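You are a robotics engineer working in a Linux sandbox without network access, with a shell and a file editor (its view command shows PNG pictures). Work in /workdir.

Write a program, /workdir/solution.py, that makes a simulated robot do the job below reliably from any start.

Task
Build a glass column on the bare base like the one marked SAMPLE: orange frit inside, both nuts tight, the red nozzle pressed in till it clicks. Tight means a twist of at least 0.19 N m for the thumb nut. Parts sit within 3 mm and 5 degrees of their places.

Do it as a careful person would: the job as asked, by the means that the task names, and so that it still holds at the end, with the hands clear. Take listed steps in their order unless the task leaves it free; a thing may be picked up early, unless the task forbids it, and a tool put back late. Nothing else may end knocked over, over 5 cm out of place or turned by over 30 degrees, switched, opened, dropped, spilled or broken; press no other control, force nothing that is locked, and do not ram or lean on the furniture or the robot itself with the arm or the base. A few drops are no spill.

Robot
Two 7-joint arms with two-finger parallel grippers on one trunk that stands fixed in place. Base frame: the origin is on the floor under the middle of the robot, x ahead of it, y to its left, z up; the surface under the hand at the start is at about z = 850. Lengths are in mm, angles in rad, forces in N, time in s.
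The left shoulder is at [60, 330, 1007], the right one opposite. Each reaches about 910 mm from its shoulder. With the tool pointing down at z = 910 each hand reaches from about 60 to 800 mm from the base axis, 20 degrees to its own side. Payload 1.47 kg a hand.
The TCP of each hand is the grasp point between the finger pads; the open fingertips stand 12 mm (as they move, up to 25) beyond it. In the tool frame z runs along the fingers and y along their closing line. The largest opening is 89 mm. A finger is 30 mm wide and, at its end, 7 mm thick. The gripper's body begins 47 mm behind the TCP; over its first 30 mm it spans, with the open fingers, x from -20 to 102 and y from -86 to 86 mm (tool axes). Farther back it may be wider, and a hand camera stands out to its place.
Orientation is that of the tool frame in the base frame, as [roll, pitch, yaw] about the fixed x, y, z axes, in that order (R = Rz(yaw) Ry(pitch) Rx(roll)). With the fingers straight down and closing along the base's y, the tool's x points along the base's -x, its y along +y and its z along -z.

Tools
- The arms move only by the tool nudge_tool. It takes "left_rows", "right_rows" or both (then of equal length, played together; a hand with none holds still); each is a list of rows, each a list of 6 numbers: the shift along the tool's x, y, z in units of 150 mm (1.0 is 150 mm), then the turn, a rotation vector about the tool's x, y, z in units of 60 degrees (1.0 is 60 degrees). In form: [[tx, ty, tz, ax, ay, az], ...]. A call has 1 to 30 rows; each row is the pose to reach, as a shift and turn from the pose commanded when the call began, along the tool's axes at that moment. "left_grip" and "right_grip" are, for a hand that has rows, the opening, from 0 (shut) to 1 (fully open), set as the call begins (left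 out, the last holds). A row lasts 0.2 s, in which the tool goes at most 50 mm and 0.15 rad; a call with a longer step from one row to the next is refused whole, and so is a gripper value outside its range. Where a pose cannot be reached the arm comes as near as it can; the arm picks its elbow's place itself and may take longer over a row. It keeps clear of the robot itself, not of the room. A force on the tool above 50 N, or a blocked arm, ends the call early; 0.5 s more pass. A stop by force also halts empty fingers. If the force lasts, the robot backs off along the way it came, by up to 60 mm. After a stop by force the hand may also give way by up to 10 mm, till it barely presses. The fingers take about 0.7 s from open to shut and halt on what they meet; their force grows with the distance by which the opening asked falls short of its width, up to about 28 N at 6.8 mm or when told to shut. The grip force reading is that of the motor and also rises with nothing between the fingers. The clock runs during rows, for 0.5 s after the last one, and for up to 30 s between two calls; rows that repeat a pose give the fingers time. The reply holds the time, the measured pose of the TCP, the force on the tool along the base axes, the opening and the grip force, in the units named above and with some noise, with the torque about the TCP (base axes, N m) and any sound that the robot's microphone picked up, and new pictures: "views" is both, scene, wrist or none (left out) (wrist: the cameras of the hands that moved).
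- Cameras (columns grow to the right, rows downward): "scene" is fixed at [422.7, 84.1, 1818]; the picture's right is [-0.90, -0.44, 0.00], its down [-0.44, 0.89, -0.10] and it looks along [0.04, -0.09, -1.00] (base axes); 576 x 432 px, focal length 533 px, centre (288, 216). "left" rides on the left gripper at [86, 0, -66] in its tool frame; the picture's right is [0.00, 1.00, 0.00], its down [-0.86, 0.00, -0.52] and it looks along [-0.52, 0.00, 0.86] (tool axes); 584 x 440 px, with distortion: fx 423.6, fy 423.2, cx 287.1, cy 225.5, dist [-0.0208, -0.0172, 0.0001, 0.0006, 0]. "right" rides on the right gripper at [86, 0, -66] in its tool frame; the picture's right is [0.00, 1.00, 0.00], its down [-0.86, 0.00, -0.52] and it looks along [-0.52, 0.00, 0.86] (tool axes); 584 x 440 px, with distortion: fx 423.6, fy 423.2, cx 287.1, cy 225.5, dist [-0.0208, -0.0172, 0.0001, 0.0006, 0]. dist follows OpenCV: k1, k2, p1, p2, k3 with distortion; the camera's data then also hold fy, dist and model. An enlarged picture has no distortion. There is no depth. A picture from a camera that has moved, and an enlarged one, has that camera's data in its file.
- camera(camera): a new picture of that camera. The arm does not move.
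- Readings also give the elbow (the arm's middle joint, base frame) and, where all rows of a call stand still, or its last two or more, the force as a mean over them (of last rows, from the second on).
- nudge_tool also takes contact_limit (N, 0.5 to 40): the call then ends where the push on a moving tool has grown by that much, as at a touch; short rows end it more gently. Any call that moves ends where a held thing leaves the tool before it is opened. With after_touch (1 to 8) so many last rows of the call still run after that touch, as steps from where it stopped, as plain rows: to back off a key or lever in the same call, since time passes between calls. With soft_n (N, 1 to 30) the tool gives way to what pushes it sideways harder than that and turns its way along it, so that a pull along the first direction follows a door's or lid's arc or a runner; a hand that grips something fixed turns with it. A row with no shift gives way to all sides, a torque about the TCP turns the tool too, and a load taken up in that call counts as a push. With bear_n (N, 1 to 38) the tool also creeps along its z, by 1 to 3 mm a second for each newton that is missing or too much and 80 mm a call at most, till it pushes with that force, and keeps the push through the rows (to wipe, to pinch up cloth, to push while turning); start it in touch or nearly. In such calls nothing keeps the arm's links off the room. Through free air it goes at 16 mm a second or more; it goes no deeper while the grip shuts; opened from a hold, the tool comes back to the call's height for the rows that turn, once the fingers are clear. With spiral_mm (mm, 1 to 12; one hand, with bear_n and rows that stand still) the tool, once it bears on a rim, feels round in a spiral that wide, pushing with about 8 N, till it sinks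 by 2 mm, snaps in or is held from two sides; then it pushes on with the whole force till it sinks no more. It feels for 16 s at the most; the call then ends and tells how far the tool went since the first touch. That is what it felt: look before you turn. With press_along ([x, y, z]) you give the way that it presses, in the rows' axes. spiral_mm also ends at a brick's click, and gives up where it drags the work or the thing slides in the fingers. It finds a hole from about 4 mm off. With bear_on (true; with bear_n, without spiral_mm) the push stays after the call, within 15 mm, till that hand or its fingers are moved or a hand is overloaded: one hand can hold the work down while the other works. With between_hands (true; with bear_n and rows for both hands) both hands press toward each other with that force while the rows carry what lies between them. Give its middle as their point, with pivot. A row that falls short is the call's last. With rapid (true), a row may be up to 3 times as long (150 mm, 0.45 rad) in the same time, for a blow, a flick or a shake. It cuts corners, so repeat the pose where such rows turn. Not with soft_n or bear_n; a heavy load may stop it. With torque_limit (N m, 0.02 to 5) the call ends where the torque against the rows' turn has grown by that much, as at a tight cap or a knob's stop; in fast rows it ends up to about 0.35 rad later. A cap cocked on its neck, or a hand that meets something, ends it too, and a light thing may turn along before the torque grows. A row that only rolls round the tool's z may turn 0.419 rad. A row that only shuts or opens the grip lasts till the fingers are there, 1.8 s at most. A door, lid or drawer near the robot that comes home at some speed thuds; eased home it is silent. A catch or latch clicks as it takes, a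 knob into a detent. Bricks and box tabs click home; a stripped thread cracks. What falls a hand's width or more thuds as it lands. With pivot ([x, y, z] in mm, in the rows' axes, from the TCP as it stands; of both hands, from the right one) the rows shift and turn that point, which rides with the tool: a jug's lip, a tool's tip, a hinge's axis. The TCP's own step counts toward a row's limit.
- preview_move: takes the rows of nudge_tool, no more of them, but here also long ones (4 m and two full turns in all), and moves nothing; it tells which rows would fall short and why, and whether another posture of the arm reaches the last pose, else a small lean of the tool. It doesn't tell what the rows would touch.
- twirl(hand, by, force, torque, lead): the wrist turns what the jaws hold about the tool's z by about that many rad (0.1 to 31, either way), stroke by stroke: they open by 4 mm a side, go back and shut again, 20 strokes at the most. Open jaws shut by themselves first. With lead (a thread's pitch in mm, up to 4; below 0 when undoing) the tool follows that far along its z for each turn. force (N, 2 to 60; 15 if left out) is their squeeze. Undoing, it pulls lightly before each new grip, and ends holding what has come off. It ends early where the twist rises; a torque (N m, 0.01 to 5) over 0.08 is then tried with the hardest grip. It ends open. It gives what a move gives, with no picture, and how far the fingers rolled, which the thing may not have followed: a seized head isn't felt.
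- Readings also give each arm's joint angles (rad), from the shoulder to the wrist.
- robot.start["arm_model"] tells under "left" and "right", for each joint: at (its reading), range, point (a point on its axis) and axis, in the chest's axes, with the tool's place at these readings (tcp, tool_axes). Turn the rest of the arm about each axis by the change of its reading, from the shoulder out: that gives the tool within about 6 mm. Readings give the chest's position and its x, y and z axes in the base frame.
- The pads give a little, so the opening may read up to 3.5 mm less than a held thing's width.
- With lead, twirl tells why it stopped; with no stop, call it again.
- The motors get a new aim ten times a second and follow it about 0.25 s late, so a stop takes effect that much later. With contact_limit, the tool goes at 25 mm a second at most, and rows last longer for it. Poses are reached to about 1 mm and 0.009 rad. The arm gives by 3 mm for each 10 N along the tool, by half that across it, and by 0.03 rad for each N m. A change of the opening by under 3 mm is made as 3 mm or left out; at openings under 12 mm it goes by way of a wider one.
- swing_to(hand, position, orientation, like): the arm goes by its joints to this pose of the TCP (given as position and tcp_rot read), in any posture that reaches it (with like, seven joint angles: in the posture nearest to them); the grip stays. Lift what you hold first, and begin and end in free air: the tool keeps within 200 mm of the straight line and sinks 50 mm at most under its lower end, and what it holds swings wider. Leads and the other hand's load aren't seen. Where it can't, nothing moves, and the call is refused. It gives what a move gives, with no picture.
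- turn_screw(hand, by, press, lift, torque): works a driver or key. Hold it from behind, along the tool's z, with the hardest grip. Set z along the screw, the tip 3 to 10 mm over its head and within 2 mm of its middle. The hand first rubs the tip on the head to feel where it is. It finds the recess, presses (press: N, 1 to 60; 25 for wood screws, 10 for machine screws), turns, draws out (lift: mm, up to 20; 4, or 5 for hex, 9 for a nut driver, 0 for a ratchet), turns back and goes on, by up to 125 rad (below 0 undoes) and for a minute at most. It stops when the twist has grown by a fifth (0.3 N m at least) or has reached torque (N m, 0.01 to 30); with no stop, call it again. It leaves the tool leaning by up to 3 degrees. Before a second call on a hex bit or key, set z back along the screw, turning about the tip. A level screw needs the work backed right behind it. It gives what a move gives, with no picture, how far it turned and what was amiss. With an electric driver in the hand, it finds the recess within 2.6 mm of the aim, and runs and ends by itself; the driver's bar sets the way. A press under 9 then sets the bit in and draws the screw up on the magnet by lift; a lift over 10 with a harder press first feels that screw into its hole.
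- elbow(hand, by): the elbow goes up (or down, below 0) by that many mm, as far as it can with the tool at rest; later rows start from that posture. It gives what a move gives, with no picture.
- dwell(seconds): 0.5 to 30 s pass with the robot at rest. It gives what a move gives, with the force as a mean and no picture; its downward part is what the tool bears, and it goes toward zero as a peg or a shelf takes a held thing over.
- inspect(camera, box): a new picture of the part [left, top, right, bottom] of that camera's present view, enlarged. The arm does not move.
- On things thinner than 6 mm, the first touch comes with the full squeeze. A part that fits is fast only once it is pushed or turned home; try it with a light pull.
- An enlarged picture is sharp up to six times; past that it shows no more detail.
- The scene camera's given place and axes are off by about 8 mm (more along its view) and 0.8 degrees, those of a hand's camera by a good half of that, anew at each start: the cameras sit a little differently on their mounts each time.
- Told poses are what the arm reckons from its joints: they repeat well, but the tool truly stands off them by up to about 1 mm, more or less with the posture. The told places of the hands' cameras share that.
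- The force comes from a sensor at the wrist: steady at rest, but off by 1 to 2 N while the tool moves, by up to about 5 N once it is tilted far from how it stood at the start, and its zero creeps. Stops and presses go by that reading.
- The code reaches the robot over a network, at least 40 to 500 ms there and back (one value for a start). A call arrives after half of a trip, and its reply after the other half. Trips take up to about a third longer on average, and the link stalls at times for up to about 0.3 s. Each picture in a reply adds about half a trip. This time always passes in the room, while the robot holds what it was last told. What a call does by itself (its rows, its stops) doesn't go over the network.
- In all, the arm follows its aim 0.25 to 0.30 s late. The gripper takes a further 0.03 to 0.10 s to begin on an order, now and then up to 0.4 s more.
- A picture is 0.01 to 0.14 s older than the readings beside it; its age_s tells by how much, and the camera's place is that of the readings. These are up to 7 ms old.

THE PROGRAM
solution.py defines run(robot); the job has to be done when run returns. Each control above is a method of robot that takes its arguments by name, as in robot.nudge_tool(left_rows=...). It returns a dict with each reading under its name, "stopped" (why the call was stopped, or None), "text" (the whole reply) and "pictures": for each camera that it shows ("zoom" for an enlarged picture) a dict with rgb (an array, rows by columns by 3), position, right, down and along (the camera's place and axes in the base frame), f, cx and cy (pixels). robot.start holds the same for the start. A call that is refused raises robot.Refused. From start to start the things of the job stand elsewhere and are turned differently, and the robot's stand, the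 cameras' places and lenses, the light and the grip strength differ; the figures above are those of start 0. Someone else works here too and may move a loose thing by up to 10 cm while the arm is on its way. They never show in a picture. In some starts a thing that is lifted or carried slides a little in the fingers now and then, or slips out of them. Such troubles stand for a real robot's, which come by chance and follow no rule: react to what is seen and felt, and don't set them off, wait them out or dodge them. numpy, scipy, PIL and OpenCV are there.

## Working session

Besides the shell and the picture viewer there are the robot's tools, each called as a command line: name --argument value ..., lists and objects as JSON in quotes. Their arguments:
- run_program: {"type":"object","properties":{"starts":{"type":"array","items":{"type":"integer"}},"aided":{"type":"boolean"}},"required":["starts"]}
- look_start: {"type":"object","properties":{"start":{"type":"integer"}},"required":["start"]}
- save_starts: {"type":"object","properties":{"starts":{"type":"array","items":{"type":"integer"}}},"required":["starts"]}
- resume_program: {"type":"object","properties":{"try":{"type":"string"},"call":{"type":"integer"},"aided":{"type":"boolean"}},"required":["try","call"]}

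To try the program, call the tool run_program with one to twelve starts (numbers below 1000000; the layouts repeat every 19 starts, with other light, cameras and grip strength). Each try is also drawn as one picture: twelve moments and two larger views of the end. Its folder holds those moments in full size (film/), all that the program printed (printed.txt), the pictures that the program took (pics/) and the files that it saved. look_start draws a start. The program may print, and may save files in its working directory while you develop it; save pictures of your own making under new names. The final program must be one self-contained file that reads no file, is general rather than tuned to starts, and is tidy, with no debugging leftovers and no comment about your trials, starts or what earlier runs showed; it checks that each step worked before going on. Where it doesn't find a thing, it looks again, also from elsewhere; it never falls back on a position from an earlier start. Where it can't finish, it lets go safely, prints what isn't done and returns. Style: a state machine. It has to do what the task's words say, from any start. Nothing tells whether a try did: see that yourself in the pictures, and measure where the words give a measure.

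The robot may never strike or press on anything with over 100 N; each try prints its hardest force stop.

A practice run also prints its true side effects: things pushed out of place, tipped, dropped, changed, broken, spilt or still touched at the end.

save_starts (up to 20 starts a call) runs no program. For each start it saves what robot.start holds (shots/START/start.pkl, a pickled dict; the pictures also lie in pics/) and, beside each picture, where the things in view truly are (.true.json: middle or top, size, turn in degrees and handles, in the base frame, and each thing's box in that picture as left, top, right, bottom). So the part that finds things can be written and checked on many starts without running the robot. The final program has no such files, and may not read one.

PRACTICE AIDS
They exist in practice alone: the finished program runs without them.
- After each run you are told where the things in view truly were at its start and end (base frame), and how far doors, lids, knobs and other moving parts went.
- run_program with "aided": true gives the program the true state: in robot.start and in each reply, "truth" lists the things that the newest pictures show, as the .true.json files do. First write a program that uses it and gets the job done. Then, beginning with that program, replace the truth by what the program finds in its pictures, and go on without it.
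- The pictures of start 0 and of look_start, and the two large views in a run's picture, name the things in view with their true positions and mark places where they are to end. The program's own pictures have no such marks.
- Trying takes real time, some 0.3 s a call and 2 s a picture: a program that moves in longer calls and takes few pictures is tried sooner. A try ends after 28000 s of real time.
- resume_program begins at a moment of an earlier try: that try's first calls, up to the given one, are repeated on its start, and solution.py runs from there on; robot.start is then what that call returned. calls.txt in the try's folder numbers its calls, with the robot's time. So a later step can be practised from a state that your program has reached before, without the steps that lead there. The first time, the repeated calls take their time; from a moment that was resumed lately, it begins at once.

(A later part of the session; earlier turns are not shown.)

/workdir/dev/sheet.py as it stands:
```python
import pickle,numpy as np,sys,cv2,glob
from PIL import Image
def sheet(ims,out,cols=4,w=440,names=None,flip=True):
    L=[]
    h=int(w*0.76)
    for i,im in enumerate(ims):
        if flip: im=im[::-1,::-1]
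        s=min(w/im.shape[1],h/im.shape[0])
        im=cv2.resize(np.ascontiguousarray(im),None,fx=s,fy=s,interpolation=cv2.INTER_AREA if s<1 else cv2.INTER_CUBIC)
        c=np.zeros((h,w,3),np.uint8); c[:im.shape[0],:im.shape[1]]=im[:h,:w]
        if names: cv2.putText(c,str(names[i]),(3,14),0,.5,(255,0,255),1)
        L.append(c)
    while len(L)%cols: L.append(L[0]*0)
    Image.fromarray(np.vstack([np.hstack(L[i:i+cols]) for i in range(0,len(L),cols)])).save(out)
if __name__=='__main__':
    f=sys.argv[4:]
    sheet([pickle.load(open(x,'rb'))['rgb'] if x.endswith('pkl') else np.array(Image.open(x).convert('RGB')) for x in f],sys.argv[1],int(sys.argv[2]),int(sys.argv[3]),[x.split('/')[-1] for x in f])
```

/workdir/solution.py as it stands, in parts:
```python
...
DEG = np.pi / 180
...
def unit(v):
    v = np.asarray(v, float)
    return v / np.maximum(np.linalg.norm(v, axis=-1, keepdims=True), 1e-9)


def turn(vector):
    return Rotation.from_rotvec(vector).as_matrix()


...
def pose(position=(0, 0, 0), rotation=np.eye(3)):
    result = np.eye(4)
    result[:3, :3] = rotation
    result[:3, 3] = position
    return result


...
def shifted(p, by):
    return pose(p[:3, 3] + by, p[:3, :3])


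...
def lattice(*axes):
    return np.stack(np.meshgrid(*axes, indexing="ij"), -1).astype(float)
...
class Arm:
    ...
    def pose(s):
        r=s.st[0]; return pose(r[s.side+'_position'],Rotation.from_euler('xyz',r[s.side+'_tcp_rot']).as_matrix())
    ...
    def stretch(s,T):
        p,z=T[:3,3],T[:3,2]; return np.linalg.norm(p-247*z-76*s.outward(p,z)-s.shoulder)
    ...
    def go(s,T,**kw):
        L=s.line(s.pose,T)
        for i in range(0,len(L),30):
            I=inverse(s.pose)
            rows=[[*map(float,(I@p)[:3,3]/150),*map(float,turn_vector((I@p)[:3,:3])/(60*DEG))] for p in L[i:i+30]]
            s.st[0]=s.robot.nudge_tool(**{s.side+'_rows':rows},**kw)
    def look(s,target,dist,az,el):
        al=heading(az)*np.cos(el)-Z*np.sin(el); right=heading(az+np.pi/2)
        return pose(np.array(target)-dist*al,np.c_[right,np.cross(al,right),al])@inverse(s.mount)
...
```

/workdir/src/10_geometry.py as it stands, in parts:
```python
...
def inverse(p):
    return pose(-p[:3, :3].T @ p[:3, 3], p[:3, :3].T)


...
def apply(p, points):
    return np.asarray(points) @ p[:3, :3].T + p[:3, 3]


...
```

View /workdir/v/a.png

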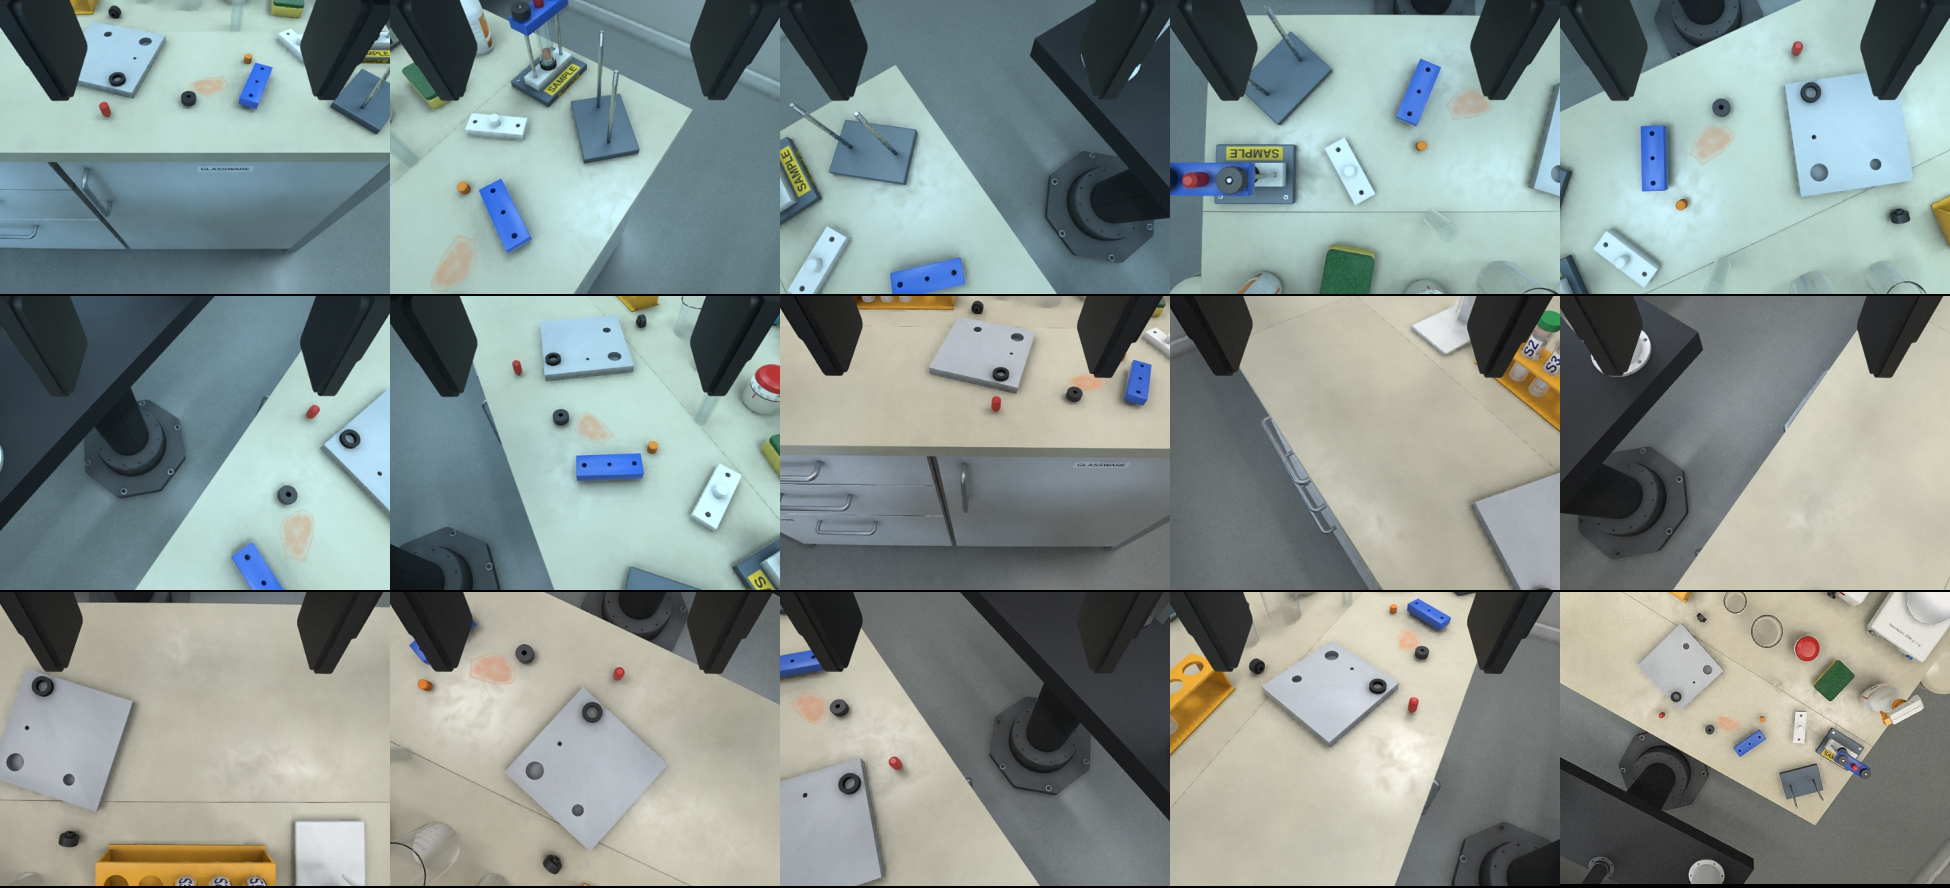

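```bash
cd /workdir; python3 - <<'E'
s=open('solution.py').read()
s=s[:s.index('SURVEY=')]+'''
SURVEY=[(170,80,0,58),(160,260,55,60),(150,240,110,68),(280,240,180,86),(280,30,205,88),(130,110,240,74),(170,120,290,58)]
def edge(p):
    im=cv2.GaussianBlur(p['rgb'],(0,0),1.5).astype(float)+1
    G=lattice(np.arange(150,900,5),np.arange(-500,500,5),[850]).reshape(-1,3)
    d=G-p['position']; uv=np.c_[d@p['right'],d@p['down']]/(d@p['along'])[:,None]*p['f']+[p['cx'],p['cy']]
    ok=(uv>=0).all(1)&(uv<[im.shape[1]-1,im.shape[0]-1]).all(1); G=G[ok]; c=np.log(im[uv[ok,1].astype(int),uv[ok,0].astype(int)])
    ref=np.median(c[(G[:,0]>500)&(abs(G[:,1])<300)],0); d=c-ref; l=d.mean(1)
    m=(abs(l)<.3)&(np.linalg.norm(d-l[:,None],axis=1)<.05)
    return np.percentile(G[m,0],2)-10
def run(robot):
    st=[robot.start]; out=[]
    arms={h:Arm(robot,h,st) for h in('left','right')}
    park=lambda g: pose([200,g*480,1150],turn(Z*g*100*DEG)@np.diag([-1.,1,-1]))
    arms['left'].go(park(1)); arms['right'].go(park(-1))
    r=robot.camera(camera='scene'); sc=dict(r['pictures']['scene'],side='scene',truth=r.get('truth')); x0=edge(sc); print(x0)
    for h,g in(('right',-1),('left',1)):
        a=arms[h]
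        for x,y,az,el in SURVEY:
            T=a.look([x0+x,g*y,850],410 if el>80 else 430,g*az*DEG,el*DEG)
            while a.stretch(T)>625: T=shifted(T,-5*unit((T[:3,3]-a.shoulder)*[1,1,0]))
            a.go(T); e=np.linalg.norm(a.pose[:3,3]-T[:3,3])
            if e>4 or st[0]['stopped']: print(h,x,y,'short',e,a.stretch(T),st[0]['stopped'])
            r=robot.camera(camera=h)
            out.append(dict(r['pictures'][h],side=h,reading={k:v for k,v in st[0].items() if k not in('pictures','truth','text')},truth=r.get('truth'),taken=r['taken']))
        a.go(park(g))
    pickle.dump(out+[sc],open('survey.pkl','wb'))
'''
open('solution.py','w').write(s)
E
cp solution.py dev/survey_prog.py; df -h . | tail -1
```

```text
/dev/vda        252G  1.5G   80G   2% /
```

run_program --starts '[0,2,8,10,13,15,16,18]' --aided true

```text
start 0: the program ran to its end; ended at 58 s after 33 calls; force stops 0; side effects: none; picture: runs/008_start0/film.png
truly, at the start (base frame, mm): column base middle [553.0, -140.0, 927.0], turned -179.0 degrees; outlet block middle [494.0, -266.0, 866.0], turned 6.0 degrees; seal ring middle [633.0, -16.0, 854.0], turned -37.0 degrees; column tube middle [513.0, 29.0, 892.0], turned -72.0 degrees; frit middle [439.0, 257.0, 858.0], turned -7.0 degrees; inlet block middle [519.0, -42.0, 862.0], turned 13.0 degrees; thumb nut middle [491.0, 287.0, 862.0], turned 25.0 degrees; thumb nut middle [660.0, 175.0, 874.0], turned 158.0 degrees; inlet nozzle middle [658.0, -84.0, 865.0], turned 164.0 degrees; column parts board middle [594.0, 188.0, 858.0], turned -109.0 degrees
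truly, at the end (base frame, mm): column base middle [553.0, -140.0, 927.0], turned -179.0 degrees; outlet block middle [494.0, -266.0, 866.0], turned 6.0 degrees; seal ring middle [633.0, -16.0, 854.0], turned -37.0 degrees; column tube middle [513.0, 29.0, 892.0], turned -72.0 degrees; frit middle [439.0, 257.0, 858.0], turned -7.0 degrees; inlet block middle [519.0, -42.0, 862.0], turned 13.0 degrees; thumb nut middle [491.0, 287.0, 862.0], turned 25.0 degrees; thumb nut middle [660.0, 175.0, 874.0], turned 158.0 degrees; inlet nozzle middle [658.0, -84.0, 865.0], turned 164.0 degrees
truly, parts that move: dial turns from 0 (shut) to 355 (open) degrees: 0 at the start, 0 to 0 on the way, 0 at the end; balance switch turns from 0 (shut) to 24 (open) degrees: -0 at the start, -0 to -0 on the way, -0 at the end; tare key slides from 0 (shut) to 3 (open) mm: -0 at the start, -0 to -0 on the way, -0 at the end; lab cleaner bottle trigger turns from 0 (shut) to 20 (open) degrees: -0 at the start, -0 to -0 on the way, -0 at the end
345.0

start 2: the program ran to its end; ended at 62 s after 33 calls; force stops 0; side effects: none; picture: runs/008_start2/film.png
truly, at the start (base frame, mm): column base middle [561.0, -381.0, 927.0], turned 137.0 degrees; outlet block middle [695.0, -286.0, 866.0], turned -151.0 degrees; seal ring middle [594.0, 47.0, 870.0], turned -164.0 degrees; column tube middle [762.0, -169.0, 892.0], turned 120.0 degrees; frit middle [660.0, -184.0, 858.0], turned -39.0 degrees; inlet block middle [585.0, -189.0, 862.0], turned -23.0 degrees; thumb nut middle [804.0, 88.0, 862.0], turned 79.0 degrees; thumb nut middle [559.0, -75.0, 858.0], turned -35.0 degrees; inlet nozzle middle [530.0, 57.0, 865.0], turned 57.0 degrees; column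 parts board middle [667.0, 73.0, 858.0], turned -107.0 degrees; tube cap middle [850.0, 250.0, 964.0], turned 175.0 degrees; sample tube middle [850.0, 250.0, 910.0], turned 175.0 degrees; beaker middle [880.0, 30.0, 886.0], turned -90.0 degrees; beaker middle [860.0, -70.0, 898.0], turned -90.0 degrees; tube rack middle [850.0, 250.0, 877.0], turned -90.0 degrees; sample tube middle [850.0, 292.0, 910.0], turned 175.0 degrees
truly, at the end (base frame, mm): column base middle [561.0, -381.0, 927.0], turned 137.0 degrees; outlet block middle [695.0, -286.0, 866.0], turned -151.0 degrees; seal ring middle [594.0, 47.0, 870.0], turned -164.0 degrees; column tube middle [762.0, -169.0, 892.0], turned 120.0 degrees; frit middle [660.0, -184.0, 858.0], turned -39.0 degrees; inlet block middle [585.0, -189.0, 862.0], turned -23.0 degrees; thumb nut middle [804.0, 88.0, 862.0], turned 79.0 degrees; thumb nut middle [559.0, -75.0, 858.0], turned -35.0 degrees; inlet nozzle middle [530.0, 57.0, 865.0], turned 57.0 degrees
truly, parts that move: lab cleaner bottle trigger turns from 0 (shut) to 20 (open) degrees: -0 at the start, -0 to -0 on the way, -0 at the end; dial turns from 0 (shut) to 355 (open) degrees: 0 at the start, 0 to 0 on the way, 0 at the end; balance switch turns from 0 (shut) to 24 (open) degrees: -0 at the start, -0 to -0 on the way, -0 at the end
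450.0

start 8: the program ran to its end; ended at 66 s after 33 calls; force stops 0; side effects: none; picture: runs/008_start8/film.png
truly, at the start (base frame, mm): column base middle [422.0, -222.0, 927.0], turned 97.0 degrees; outlet block middle [508.0, -265.0, 866.0], turned -88.0 degrees; seal ring middle [395.0, 129.0, 854.0], turned -13.0 degrees; column tube middle [547.0, -92.0, 892.0], turned 145.0 degrees; frit middle [536.0, 106.0, 858.0], turned 38.0 degrees; inlet block middle [503.0, 81.0, 870.0], turned -75.0 degrees; thumb nut middle [558.0, -221.0, 858.0], turned 65.0 degrees; thumb nut middle [314.0, -73.0, 858.0], turned -81.0 degrees; inlet nozzle middle [400.0, -135.0, 865.0], turned -28.0 degrees; column parts board middle [463.0, 38.0, 858.0], turned -75.0 degrees; tube cap middle [650.0, 200.0, 964.0], turned 175.0 degrees; tube cap middle [650.0, 242.0, 964.0], turned 175.0 degrees; tube cap middle [650.0, 284.0, 964.0], turned 175.0 degrees; sample tube middle [650.0, 200.0, 910.0], turned 175.0 degrees; sample tube middle [650.0, 242.0, 910.0], turned 175.0 degrees; tube rack middle [650.0, 200.0, 877.0], turned -90.0 degrees
truly, at the end (base frame, mm): column base middle [422.0, -222.0, 927.0], turned 97.0 degrees; outlet block middle [508.0, -265.0, 866.0], turned -88.0 degrees; seal ring middle [395.0, 129.0, 854.0], turned -13.0 degrees; column tube middle [547.0, -92.0, 892.0], turned 145.0 degrees; frit middle [536.0, 106.0, 858.0], turned 38.0 degrees; inlet block middle [503.0, 81.0, 870.0], turned -75.0 degrees; thumb nut middle [558.0, -221.0, 858.0], turned 65.0 degrees; thumb nut middle [314.0, -73.0, 858.0], turned -81.0 degrees; inlet nozzle middle [400.0, -135.0, 865.0], turned -28.0 degrees
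truly, parts that move: dial turns from 0 (shut) to 355 (open) degrees: 0 at the start, 0 to 0 on the way, 0 at the end; pipette plunger slides from 0 (shut) to 14 (open) mm: -0 at the start, -0 to -0 on the way, -0 at the end
250.0

start 10: the program ran to its end; ended at 68 s after 33 calls; force stops 0; side effects: none; picture: runs/008_start10/film.png
truly, at the start (base frame, mm): column base middle [506.0, -75.0, 927.0], turned 42.0 degrees; outlet block middle [448.0, -387.0, 866.0], turned 51.0 degrees; seal ring middle [467.0, 140.0, 870.0], turned 47.0 degrees; column tube middle [393.0, -28.0, 892.0], turned -95.0 degrees; frit middle [405.0, 54.0, 858.0], turned 103.0 degrees; inlet block middle [517.0, 218.0, 863.0], turned -175.0 degrees; thumb nut middle [381.0, -82.0, 858.0], turned 145.0 degrees; thumb nut middle [465.0, -223.0, 858.0], turned 80.0 degrees; inlet nozzle middle [608.0, 86.0, 865.0], turned 60.0 degrees; column parts board middle [500.0, 115.0, 858.0], turned -90.0 degrees; tube cap middle [700.0, 300.0, 964.0], turned 175.0 degrees; lab cleaner bottle trigger middle [693.0, -345.0, 1030.0], turned to -0.0 degrees (shut 0.0, open 20.0); sample tube middle [700.0, 300.0, 910.0], turned 175.0 degrees; beaker middle [730.0, 80.0, 886.0], turned -90.0 degrees; beaker middle [710.0, -20.0, 898.0], turned -90.0 degrees; dial middle [730.0, -130.0, 898.0], turned to 0.0 degrees (shut 0.0, open 355.0)
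truly, at the end (base frame, mm): column base middle [506.0, -75.0, 927.0], turned 42.0 degrees; outlet block middle [448.0, -387.0, 866.0], turned 51.0 degrees; seal ring middle [467.0, 140.0, 870.0], turned 47.0 degrees; column tube middle [393.0, -28.0, 892.0], turned -95.0 degrees; frit middle [405.0, 54.0, 858.0], turned 103.0 degrees; inlet block middle [517.0, 218.0, 863.0], turned -175.0 degrees; thumb nut middle [381.0, -82.0, 858.0], turned 145.0 degrees; thumb nut middle [465.0, -223.0, 858.0], turned 80.0 degrees; inlet nozzle middle [608.0, 86.0, 865.0], turned 60.0 degrees
truly, parts that move: lab cleaner bottle trigger turns from 0 (shut) to 20 (open) degrees: -0 at the start, -0 to -0 on the way, -0 at the end; dial turns from 0 (shut) to 355 (open) degrees: 0 at the start, 0 to 0 on the way, 0 at the end; balance switch turns from 0 (shut) to 24 (open) degrees: -0 at the start, -0 to -0 on the way, -0 at the end
320.0

start 13: the program ran to its end; ended at 63 s after 33 calls; force stops 0; side effects: none; picture: runs/008_start13/film.png
truly, at the start (base frame, mm): column base middle [604.0, -224.0, 927.0], turned -60.0 degrees; outlet block middle [499.0, -72.0, 866.0], turned -53.0 degrees; seal ring middle [475.0, 79.0, 854.0], turned 35.0 degrees; column tube middle [586.0, -8.0, 892.0], turned -30.0 degrees; frit middle [620.0, 211.0, 857.0], turned -16.0 degrees; inlet block middle [645.0, -79.0, 862.0], turned 86.0 degrees; thumb nut middle [502.0, 132.0, 858.0], turned -5.0 degrees; thumb nut middle [438.0, -181.0, 858.0], turned 136.0 degrees; inlet nozzle middle [712.0, -51.0, 865.0], turned 87.0 degrees; column parts board middle [600.0, 115.0, 858.0], turned -90.0 degrees
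truly, at the end (base frame, mm): column base middle [604.0, -224.0, 927.0], turned -60.0 degrees; outlet block middle [499.0, -72.0, 866.0], turned -53.0 degrees; seal ring middle [475.0, 79.0, 854.0], turned 35.0 degrees; column tube middle [586.0, -8.0, 892.0], turned -30.0 degrees; frit middle [620.0, 211.0, 857.0], turned -16.0 degrees; inlet block middle [645.0, -79.0, 862.0], turned 86.0 degrees; thumb nut middle [502.0, 132.0, 858.0], turned -5.0 degrees; thumb nut middle [438.0, -181.0, 858.0], turned 136.0 degrees; inlet nozzle middle [712.0, -51.0, 865.0], turned 87.0 degrees
truly, parts that move: dial turns from 0 (shut) to 355 (open) degrees: 0 at the start, 0 to 0 on the way, 0 at the end; lab cleaner bottle trigger turns from 0 (shut) to 20 (open) degrees: -0 at the start, -0 to -0 on the way, -0 at the end
405.0

start 15: the program ran to its end; ended at 66 s after 33 calls; force stops 0; side effects: none; picture: runs/008_start15/film.png
truly, at the start (base frame, mm): column base middle [610.0, -126.0, 927.0], turned -92.0 degrees; outlet block middle [468.0, -289.0, 866.0], turned 113.0 degrees; seal ring middle [607.0, 198.0, 870.0], turned -21.0 degrees; column tube middle [529.0, -2.0, 892.0], turned 139.0 degrees; frit middle [588.0, 46.0, 858.0], turned 87.0 degrees; inlet block middle [494.0, 320.0, 862.0], turned -100.0 degrees; thumb nut middle [712.0, -45.0, 858.0], turned -69.0 degrees; thumb nut middle [527.0, -67.0, 858.0], turned -105.0 degrees; inlet nozzle middle [502.0, -143.0, 865.0], turned 74.0 degrees; column parts board middle [544.0, 172.0, 858.0], turned -91.0 degrees
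truly, at the end (base frame, mm): column base middle [610.0, -126.0, 927.0], turned -92.0 degrees; outlet block middle [468.0, -289.0, 866.0], turned 113.0 degrees; seal ring middle [607.0, 198.0, 870.0], turned -21.0 degrees; column tube middle [529.0, -2.0, 892.0], turned 139.0 degrees; frit middle [588.0, 46.0, 858.0], turned 87.0 degrees; inlet block middle [494.0, 320.0, 862.0], turned -100.0 degrees; thumb nut middle [712.0, -45.0, 858.0], turned -69.0 degrees; thumb nut middle [527.0, -67.0, 858.0], turned -105.0 degrees; inlet nozzle middle [502.0, -143.0, 865.0], turned 74.0 degrees
truly, parts that move: lab cleaner bottle trigger turns from 0 (shut) to 20 (open) degrees: -0 at the start, -0 to -0 on the way, -0 at the end; dial turns from 0 (shut) to 355 (open) degrees: 0 at the start, 0 to 0 on the way, 0 at the end
405.0

start 16: the program ran to its end; ended at 59 s after 33 calls; force stops 0; side effects: none; picture: runs/008_start16/film.png
truly, at the start (base frame, mm): column base middle [440.0, -151.0, 927.0], turned -89.0 degrees; outlet block middle [520.0, -287.0, 866.0], turned 53.0 degrees; seal ring middle [497.0, 186.0, 863.0], turned -105.0 degrees; column tube middle [432.0, 146.0, 892.0], turned -112.0 degrees; frit middle [509.0, 119.0, 874.0], turned 60.0 degrees; inlet block middle [599.0, -169.0, 862.0], turned 32.0 degrees; thumb nut middle [442.0, 52.0, 858.0], turned -112.0 degrees; thumb nut middle [598.0, -78.0, 858.0], turned 127.0 degrees; inlet nozzle middle [489.0, -33.0, 865.0], turned 8.0 degrees; column parts board middle [578.0, 126.0, 858.0], turned -95.0 degrees
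truly, at the end (base frame, mm): column base middle [440.0, -151.0, 927.0], turned -89.0 degrees; outlet block middle [520.0, -287.0, 866.0], turned 53.0 degrees; seal ring middle [497.0, 186.0, 863.0], turned -105.0 degrees; column tube middle [432.0, 146.0, 892.0], turned -112.0 degrees; frit middle [509.0, 119.0, 874.0], turned 60.0 degrees; inlet block middle [599.0, -169.0, 862.0], turned 32.0 degrees; thumb nut middle [442.0, 52.0, 858.0], turned -112.0 degrees; thumb nut middle [598.0, -78.0, 858.0], turned 127.0 degrees; inlet nozzle middle [489.0, -33.0, 865.0], turned 8.0 degrees
truly, parts that move: lab cleaner bottle trigger turns from 0 (shut) to 20 (open) degrees: -0 at the start, -0 to -0 on the way, -0 at the end; dial turns from 0 (shut) to 355 (open) degrees: 0 at the start, 0 to 0 on the way, 0 at the end; balance switch turns from 0 (shut) to 24 (open) degrees: -0 at the start, -0 to -0 on the way, -0 at the end
355.0

start 18: the program ran to its end; ended at 64 s after 34 calls; force stops 0; side effects: none; picture: runs/008_start18/film.png
truly, at the start (base frame, mm): column base middle [393.0, -440.0, 927.0], turned 169.0 degrees; outlet block middle [496.0, -285.0, 866.0], turned 162.0 degrees; seal ring middle [452.0, -212.0, 854.0], turned -93.0 degrees; column tube middle [348.0, -177.0, 892.0], turned 5.0 degrees; frit middle [600.0, -77.0, 858.0], turned 177.0 degrees; inlet block middle [595.0, -167.0, 862.0], turned 110.0 degrees; thumb nut middle [383.0, 31.0, 861.0], turned 52.0 degrees; thumb nut middle [336.0, -225.0, 858.0], turned -93.0 degrees; inlet nozzle middle [524.0, -185.0, 865.0], turned -82.0 degrees; column parts board middle [474.0, 24.0, 858.0], turned -95.0 degrees; lab cleaner bottle trigger middle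 [693.0, -445.0, 1030.0], turned to -0.0 degrees (shut 0.0, open 20.0); lab cleaner bottle middle [720.0, -460.0, 962.0], turned -30.0 degrees; beaker middle [710.0, -120.0, 898.0], turned -90.0 degrees
truly, at the end (base frame, mm): column base middle [393.0, -440.0, 927.0], turned 169.0 degrees; outlet block middle [496.0, -285.0, 866.0], turned 162.0 degrees; seal ring middle [452.0, -212.0, 854.0], turned -93.0 degrees; column tube middle [348.0, -177.0, 892.0], turned 5.0 degrees; frit middle [600.0, -77.0, 858.0], turned 177.0 degrees; inlet block middle [595.0, -167.0, 862.0], turned 110.0 degrees; thumb nut middle [383.0, 31.0, 861.0], turned 52.0 degrees; thumb nut middle [336.0, -225.0, 858.0], turned -93.0 degrees; inlet nozzle middle [524.0, -185.0, 865.0], turned -82.0 degrees
truly, parts that move: lab cleaner bottle trigger turns from 0 (shut) to 20 (open) degrees: -0 at the start, -0 to -0 on the way, -0 at the end; dial turns from 0 (shut) to 355 (open) degrees: 0 at the start, 0 to 0 on the way, 0 at the end; heater dial turns from 0 (shut) to 140 (open) degrees: 0 at the start, 0 to 0 on the way, 0 at the end
325.0
```

```bash
cd /workdir; cat > dev/cal0.py <<'E'
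exec(open('src/10_geometry.py').read())
import pickle,glob
from scipy.optimize import least_squares
np.set_printoptions(precision=2,suppress=True,linewidth=160)
def fk(m,q):
    T=np.eye(4)
    for p,a,d in zip(m['point'],m['axis'],np.array(q)-m['at']):
        R=turn(unit(a)*d); T=T@pose(p-R@p,R)
    return shifted(T@pose(m['tcp'],np.array(m['tool_axes']).T),[0,0,1007])
for f in sorted(glob.glob('runs/008_*/survey.pkl')):
    S=pickle.load(open(f,'rb')); n=int(f.split('start')[1].split('/')[0])
    st=pickle.load(open(f'shots/{n}/start.pkl','rb'))
    for h in('right','left'):
        obs=[]; cams=[]; tools=[]; fks=[]; pts={}
        for s in S:
            if s['side']!=h: continue
            K=np.array([[s['f'],0,s['cx']],[0,s['fy'],s['cy']],[0,0,1]])
            im=cv2.undistort(s['rgb'],K,np.array(s['dist'])).astype(float)+3
            C=pose(s['position'],np.c_[s['right'],s['down'],s['along']]); r=s['reading']
            T=pose(r[h+'_position'],Rotation.from_euler('xyz',r[h+'_tcp_rot']).as_matrix())
            cams.append(C); tools.append(T); fks.append(fk(st['arm_model'][h],r[h+'_joint angles']))
            for t in s['truth']:
                if t['name'] not in('frit','seal ring','thumb nut','inlet nozzle','inlet block'): continue
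                q=apply(inverse(C),t['centre']); uv=(K@q/q[2])[:2]
                m={'frit':im[...,0]>2.1*im[...,2],'inlet nozzle':im[...,0]>1.5*im[...,1],'inlet block':im[...,2]>1.6*im[...,0]}.get(t['name'],im[...,1]<105)
                k,lab,stt,cen=cv2.connectedComponentsWithStats(ndimage.binary_fill_holes(m).astype(np.uint8))
                i=np.argmin(np.linalg.norm(cen-uv,axis=1))
                if np.linalg.norm(cen[i]-uv)>14 or stt[i,4]<60 or stt[i,4]>6000 or stt[i,0]<3 or stt[i,1]<3 or stt[i,0]+stt[i,2]>im.shape[1]-3 or stt[i,1]+stt[i,3]>im.shape[0]-3: continue
                j=pts.setdefault(tuple(t['centre']),len(pts))
                obs.append((len(cams)-1,j,*((cen[i]+.5-K[:2,2])/np.diag(K)[:2])))
        obs=np.array(obs); P0=np.array(list(pts)); M=pose([86,0,-66],turn([-.426,-.426,1.53]))
        print(n,h,len(obs),len(pts),end=' ')
        for name,B in(('cam',cams),('tool',[t@M for t in tools]),('fk',[t@M for t in fks])):
            def res(x):
                D=pose(x[:3],turn(x[3:6]/1000)); P=P0+x[6:].reshape(-1,3)
                I=np.array([inverse(b@D) for b in B])[obs[:,0].astype(int)]
                q=np.einsum('nij,nj->ni',I[:,:3,:3],P[obs[:,1].astype(int)])+I[:,:3,3]
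                return np.r_[((q[:,:2]/q[:,2:]-obs[:,2:])*q[:,2:]).ravel(),x[:6]*.05,x[6:]*.02]
            o=least_squares(res,np.zeros(6+P0.size),loss='soft_l1',f_scale=.4)
            print('|',name,round(np.mean(np.minimum(abs(o.fun[:2*len(obs)]),1)),2),o.x[:6].round(1) if name!='fk' else '',np.median(o.x[6:].reshape(-1,3),0).round(1),end=' ')
        print()
    print(S[0]['taken']) if n==0 else 0
E
python3 dev/cal0.py
```

```text
0 right 18 5 | cam 0.27 [ -5.   -2.5  -4.7 -10.4   7.3  -9.8] [ 0.3 -0.9  0.9] | tool 0.25 [ -4.6  -4.1  -5.9 -14.7   7.  -10.4] [-0.1  0.7  2. ] | fk 0.32  [ 1.   0.7 -1. ] 
0 left 32 6 | cam 0.27 [-2.1 -1.2 -5.5 -1.8  6.9  0.3] [-1.3 -0.3  1.3] | tool 0.38 [-1.4  2.2 -7.9  3.7  4.7 -2.5] [-0.4 -0.7  4.5] | fk 0.33  [ 0.4 -0.3  2.4] 

10 right 22 5 | cam 0.19 [-0.7 -0.1 -1.4 -1.   2.3  7.7] [-0.1  0.6  0.2] | tool 0.27 [-1.7  2.8 -0.9  7.8  6.3  5.8] [ 0.4  0.  -1.1] | fk 0.3  [ 0.5 -0.4  0.2] 
10 left 28 6 | cam 0.29 [ 0.5 -0.1 -9.  -5.  -0.9  5.3] [1.5 0.7 0.2] | tool 0.32 [ 0.3 -0.9 -8.8 -5.6 -0.3  4.7] [ 0.5 -0.2 -0.4] | fk 0.39  [ 0.8 -0.8 -0.5] 
13 right 25 6 | cam 0.33 [ 3.   0.1 -5.  -5.1  4.3  6. ] [-0.3 -0.8  4.1] | tool 0.36 [ 3.4 -0.  -5.6 -4.7  4.3  5. ] [-0.3 -1.3  4.4] | fk 0.37  [-0.6 -1.1  4.6] 
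13 left 27 5 | cam 0.37 [-1.1  0.7  8.5  2.2 -4.1 -4.4] [ 2.1 -1.3  1.8] | tool 0.45 [-2.  -0.2  9.2  2.2 -1.5 -7.2] [ 1.1 -0.9 -0.1] | fk 0.46  [1.4 0.1 1.7] 
15 right 24 5 | cam 0.18 [ 2.1 -1.2 -3.6  1.2  5.6 -7.7] [ 0.6  0.7 -3. ] | tool 0.27 [ 1.4 -0.2 -4.3  4.2  7.  -7.9] [ 1.4  0.6 -2.6] | fk 0.37  [ 1.7 -0.3 -0.7] 
15 left 21 6 | cam 0.32 [-2.5 -3.9  1.1  5.1  2.4  0.8] [ 2.5 -0.5 -4.7] | tool 0.37 [-4.2 -4.1  2.   5.8  5.1  2.6] [ 2.2 -0.1 -5.5] | fk 0.37  [ 0.  -1.2 -0.7] 
16 right 27 6 | cam 0.28 [  2.2 -10.9  -1.1  -1.9  -1.6  -3. ] [-1.   1.6  1.6] | tool 0.38 [ 0.8 -8.8 -3.   2.7  1.9  0.5] [1.1 0.9 2.4] | fk 0.36  [0.9 0.5 4.9] 
16 left 26 6 | cam 0.16 [ 2.9 -1.4 -6.3 -1.   1.9 -3.4] [0.6 1.  0. ] | tool 0.2 [ 2.  -1.8 -6.4 -1.1  4.8 -4.1] [0.5 0.3 0.6] | fk 0.32  [ 0.5  0.2 -2.1] 
18 right 35 6 | cam 0.26 [-5.1 -4.2  0.5 -0.3  2.7 -3.1] [-0.  -0.9  0.3] | tool 0.37 [-6.2 -3.2 -0.6  0.2  5.5 -3.5] [-0.4  0.6  3.2] | fk 0.42  [-0.6  0.4  5.9] 
18 left 13 5 | cam 0.23 [ 1.4 -0.6  3.9 -9.6  5.2 -6.1] [0.3 0.7 2.4] | tool 0.26 [ 2.8  1.4  7.1 -2.9  1.5 -6.1] [0.5 2.2 0.5] | fk 0.28  [-0.9  2.2  0.3] 
2 right 31 6 | cam 0.22 [-1.8  6.1  0.2  0.5  1.9  2.1] [-1.1 -0.2  1.4] | tool 0.23 [-1.9  7.4  0.1  4.8  1.2 -0.4] [-1.   0.7  0.8] | fk 0.3  [-0.7  0.5  0.6] 
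2 left 23 6 | cam 0.14 [ -3.4  -3.4   4.5  -3.7  -4.8 -10.1] [ 0.3 -0.2 -2.5] | tool 0.13 [-3.  -2.7  2.  -3.7 -6.  -9. ] [ 1.4  0.1 -0.5] | fk 0.34  [ 2.1 -0.6  0.5] 
8 right 26 6 | cam 0.29 [  0.6  -3.4   7.2  12.1 -12.6  -5. ] [ 0.2 -1.5  0.4] | tool 0.32 [  0.8  -4.7   8.   10.8 -11.7  -4.8] [ 0.2 -0.5 -0.1] | fk 0.42  [ 0.2 -0.6 -0.2] 
8 left 29 6 | cam 0.33 [ 0.5 -1.4 -3.   0.3  8.6 -0.8] [-1.2  0.3  1.1] | tool 0.37 [ 1.2  0.5 -3.6  4.9  7.5 -5.6] [ 0.7 -0.4  1. ] | fk 0.35  [ 0.3 -0.8  1.4] 
```

```bash
cd /workdir; cat > dev/col0.py <<'E'
exec(open('src/10_geometry.py').read())
import pickle,glob,sys; sys.path.insert(0,'dev')
from sheet import sheet
np.set_printoptions(precision=2,suppress=True,linewidth=160)
tubes=[];whites=[]
for f in sorted(glob.glob('runs/008_*/survey.pkl')):
    S=pickle.load(open(f,'rb'))
    for name,L,r in(('column tube',tubes,50),('outlet block',whites,60)):
        row=[]
        for s in S:
            C=pose(s['position'],np.c_[s['right'],s['down'],s['along']])
            for t in s['truth']:
                if t['name']==name:
                    q=apply(inverse(C),t['centre']); u,v=q[:2]/q[2]*s['f']+[s['cx'],s['cy']]
                    row.append(cv2.resize(cv2.getRectSubPix(s['rgb'],(2*r,2*r),(u,v)),(130,130)))
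        row=(row+[row[0]*0]*9)[:8 if r==50 else 5]; L.append(np.hstack(row))
from PIL import Image
Image.fromarray(np.hstack([np.vstack(tubes),np.vstack(whites)])).save('v/a.png')
E
python3 dev/col0.py
```

```text
(no output)
```

View /workdir/v/a.png

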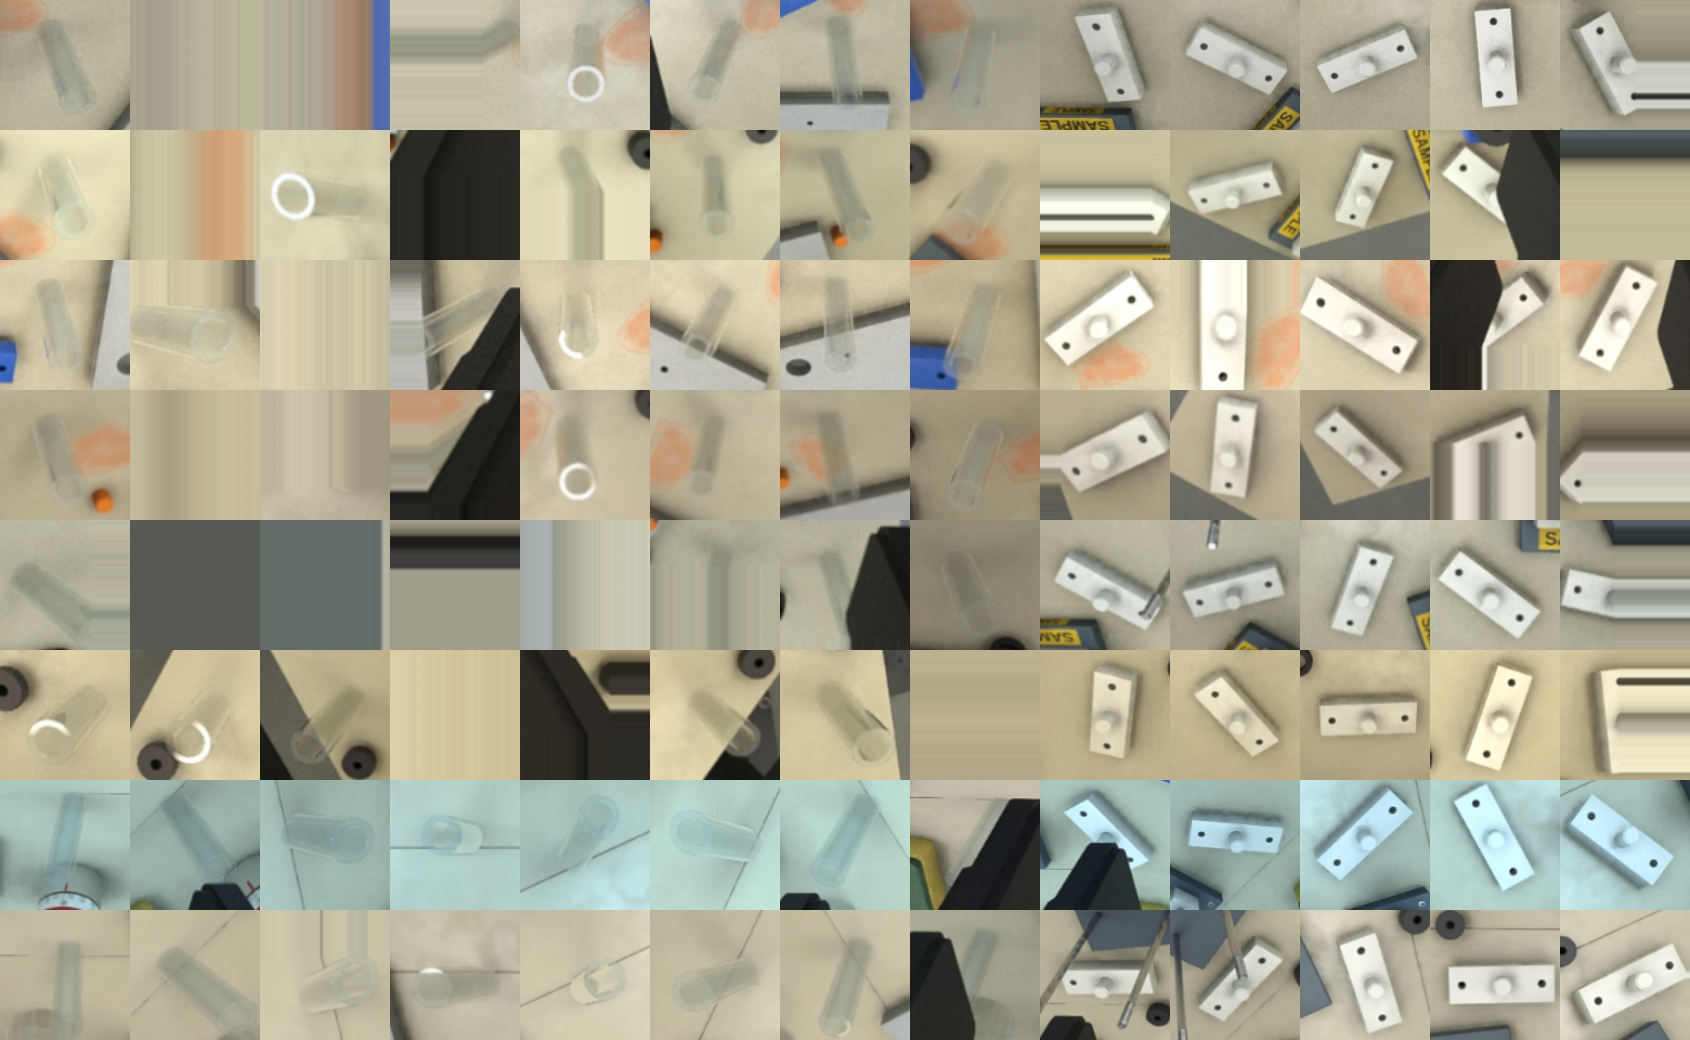

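```bash
cd /workdir; python3 - <<'E'
import pickle,numpy as np,cv2
from PIL import Image
S=pickle.load(open('runs/008_start13/survey.pkl','rb'))
out=[]
for h in('right','left'):
    A=np.array([s['rgb'] for s in S if s['side']==h]); print([s['reading'][h+'_grip_width'] for s in S if s['side']==h],[ (s['f'],s['fy'],s['cx'],s['cy'],s['dist'],s['rgb'].shape) for s in S if s['side']==h][0])
    m=np.sort(A,0)[-3:].mean(0); m=(255*(m/255)**.6).astype(np.uint8)
    out.append(cv2.resize(m[-170:,:190] if h=='right' else m[-170:,-190:],None,fx=4,fy=4,interpolation=cv2.INTER_CUBIC))
Image.fromarray(np.hstack(out)).save('v/a.png')
for n in range(20):
    d=pickle.load(open(f'shots/{n}/start.pkl','rb'))['pictures']; print(n,[(d[h]['f'],d[h]['cx'],d[h]['cy'],d[h]['rgb'].shape[1]) for h in('left','right')],end=';')
E
```

```text
[88.7, 88.7, 88.7, 88.7, 88.7, 88.7, 88.7] (423.6, 423.2, 287.1, 225.5, array([-0.0208, -0.0172,  0.0001,  0.0006,  0.    ]), (440, 584, 3))
[88.7, 88.7, 88.7, 88.7, 88.7, 88.7, 88.7] (423.6, 423.2, 287.1, 225.5, array([-0.0208, -0.0172,  0.0001,  0.0006,  0.    ]), (440, 584, 3))
0 [(423.6, 287.1, 225.5, 584), (423.6, 287.1, 225.5, 584)];1 [(423.6, 287.1, 225.5, 584), (423.6, 287.1, 225.5, 584)];2 [(423.6, 287.1, 225.5, 584), (423.6, 287.1, 225.5, 584)];3 [(423.6, 287.1, 225.5, 584), (423.6, 287.1, 225.5, 584)];4 [(423.6, 287.1, 225.5, 584), (423.6, 287.1, 225.5, 584)];5 [(423.6, 287.1, 225.5, 584), (423.6, 287.1, 225.5, 584)];6 [(423.6, 287.1, 225.5, 584), (423.6, 287.1, 225.5, 584)];7 [(423.6, 287.1, 225.5, 584), (423.6, 287.1, 225.5, 584)];8 [(423.6, 287.1, 225.5, 584), (423.6, 287.1, 225.5, 584)];9 [(423.6, 287.1, 225.5, 584), (423.6, 287.1, 225.5, 584)];10 [(423.6, 287.1, 225.5, 584), (423.6, 287.1, 225.5, 584)];11 [(423.6, 287.1, 225.5, 584), (423.6,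 287.1, 225.5, 584)];12 [(423.6, 287.1, 225.5, 584), (423.6, 287.1, 225.5, 584)];13 [(423.6, 287.1, 225.5, 584), (423.6, 287.1, 225.5, 584)];14 [(423.6, 287.1, 225.5, 584), (423.6, 287.1, 225.5, 584)];15 [(423.6, 287.1, 225.5, 584), (423.6, 287.1, 225.5, 584)];16 [(423.6, 287.1, 225.5, 584), (423.6, 287.1, 225.5, 584)];17 [(423.6, 287.1, 225.5, 584), (423.6, 287.1, 225.5, 584)];18 [(423.6, 287.1, 225.5, 584), (423.6, 287.1, 225.5, 584)];19 [(423.6, 287.1, 225.5, 584), (423.6, 287.1, 225.5, 584)];
```

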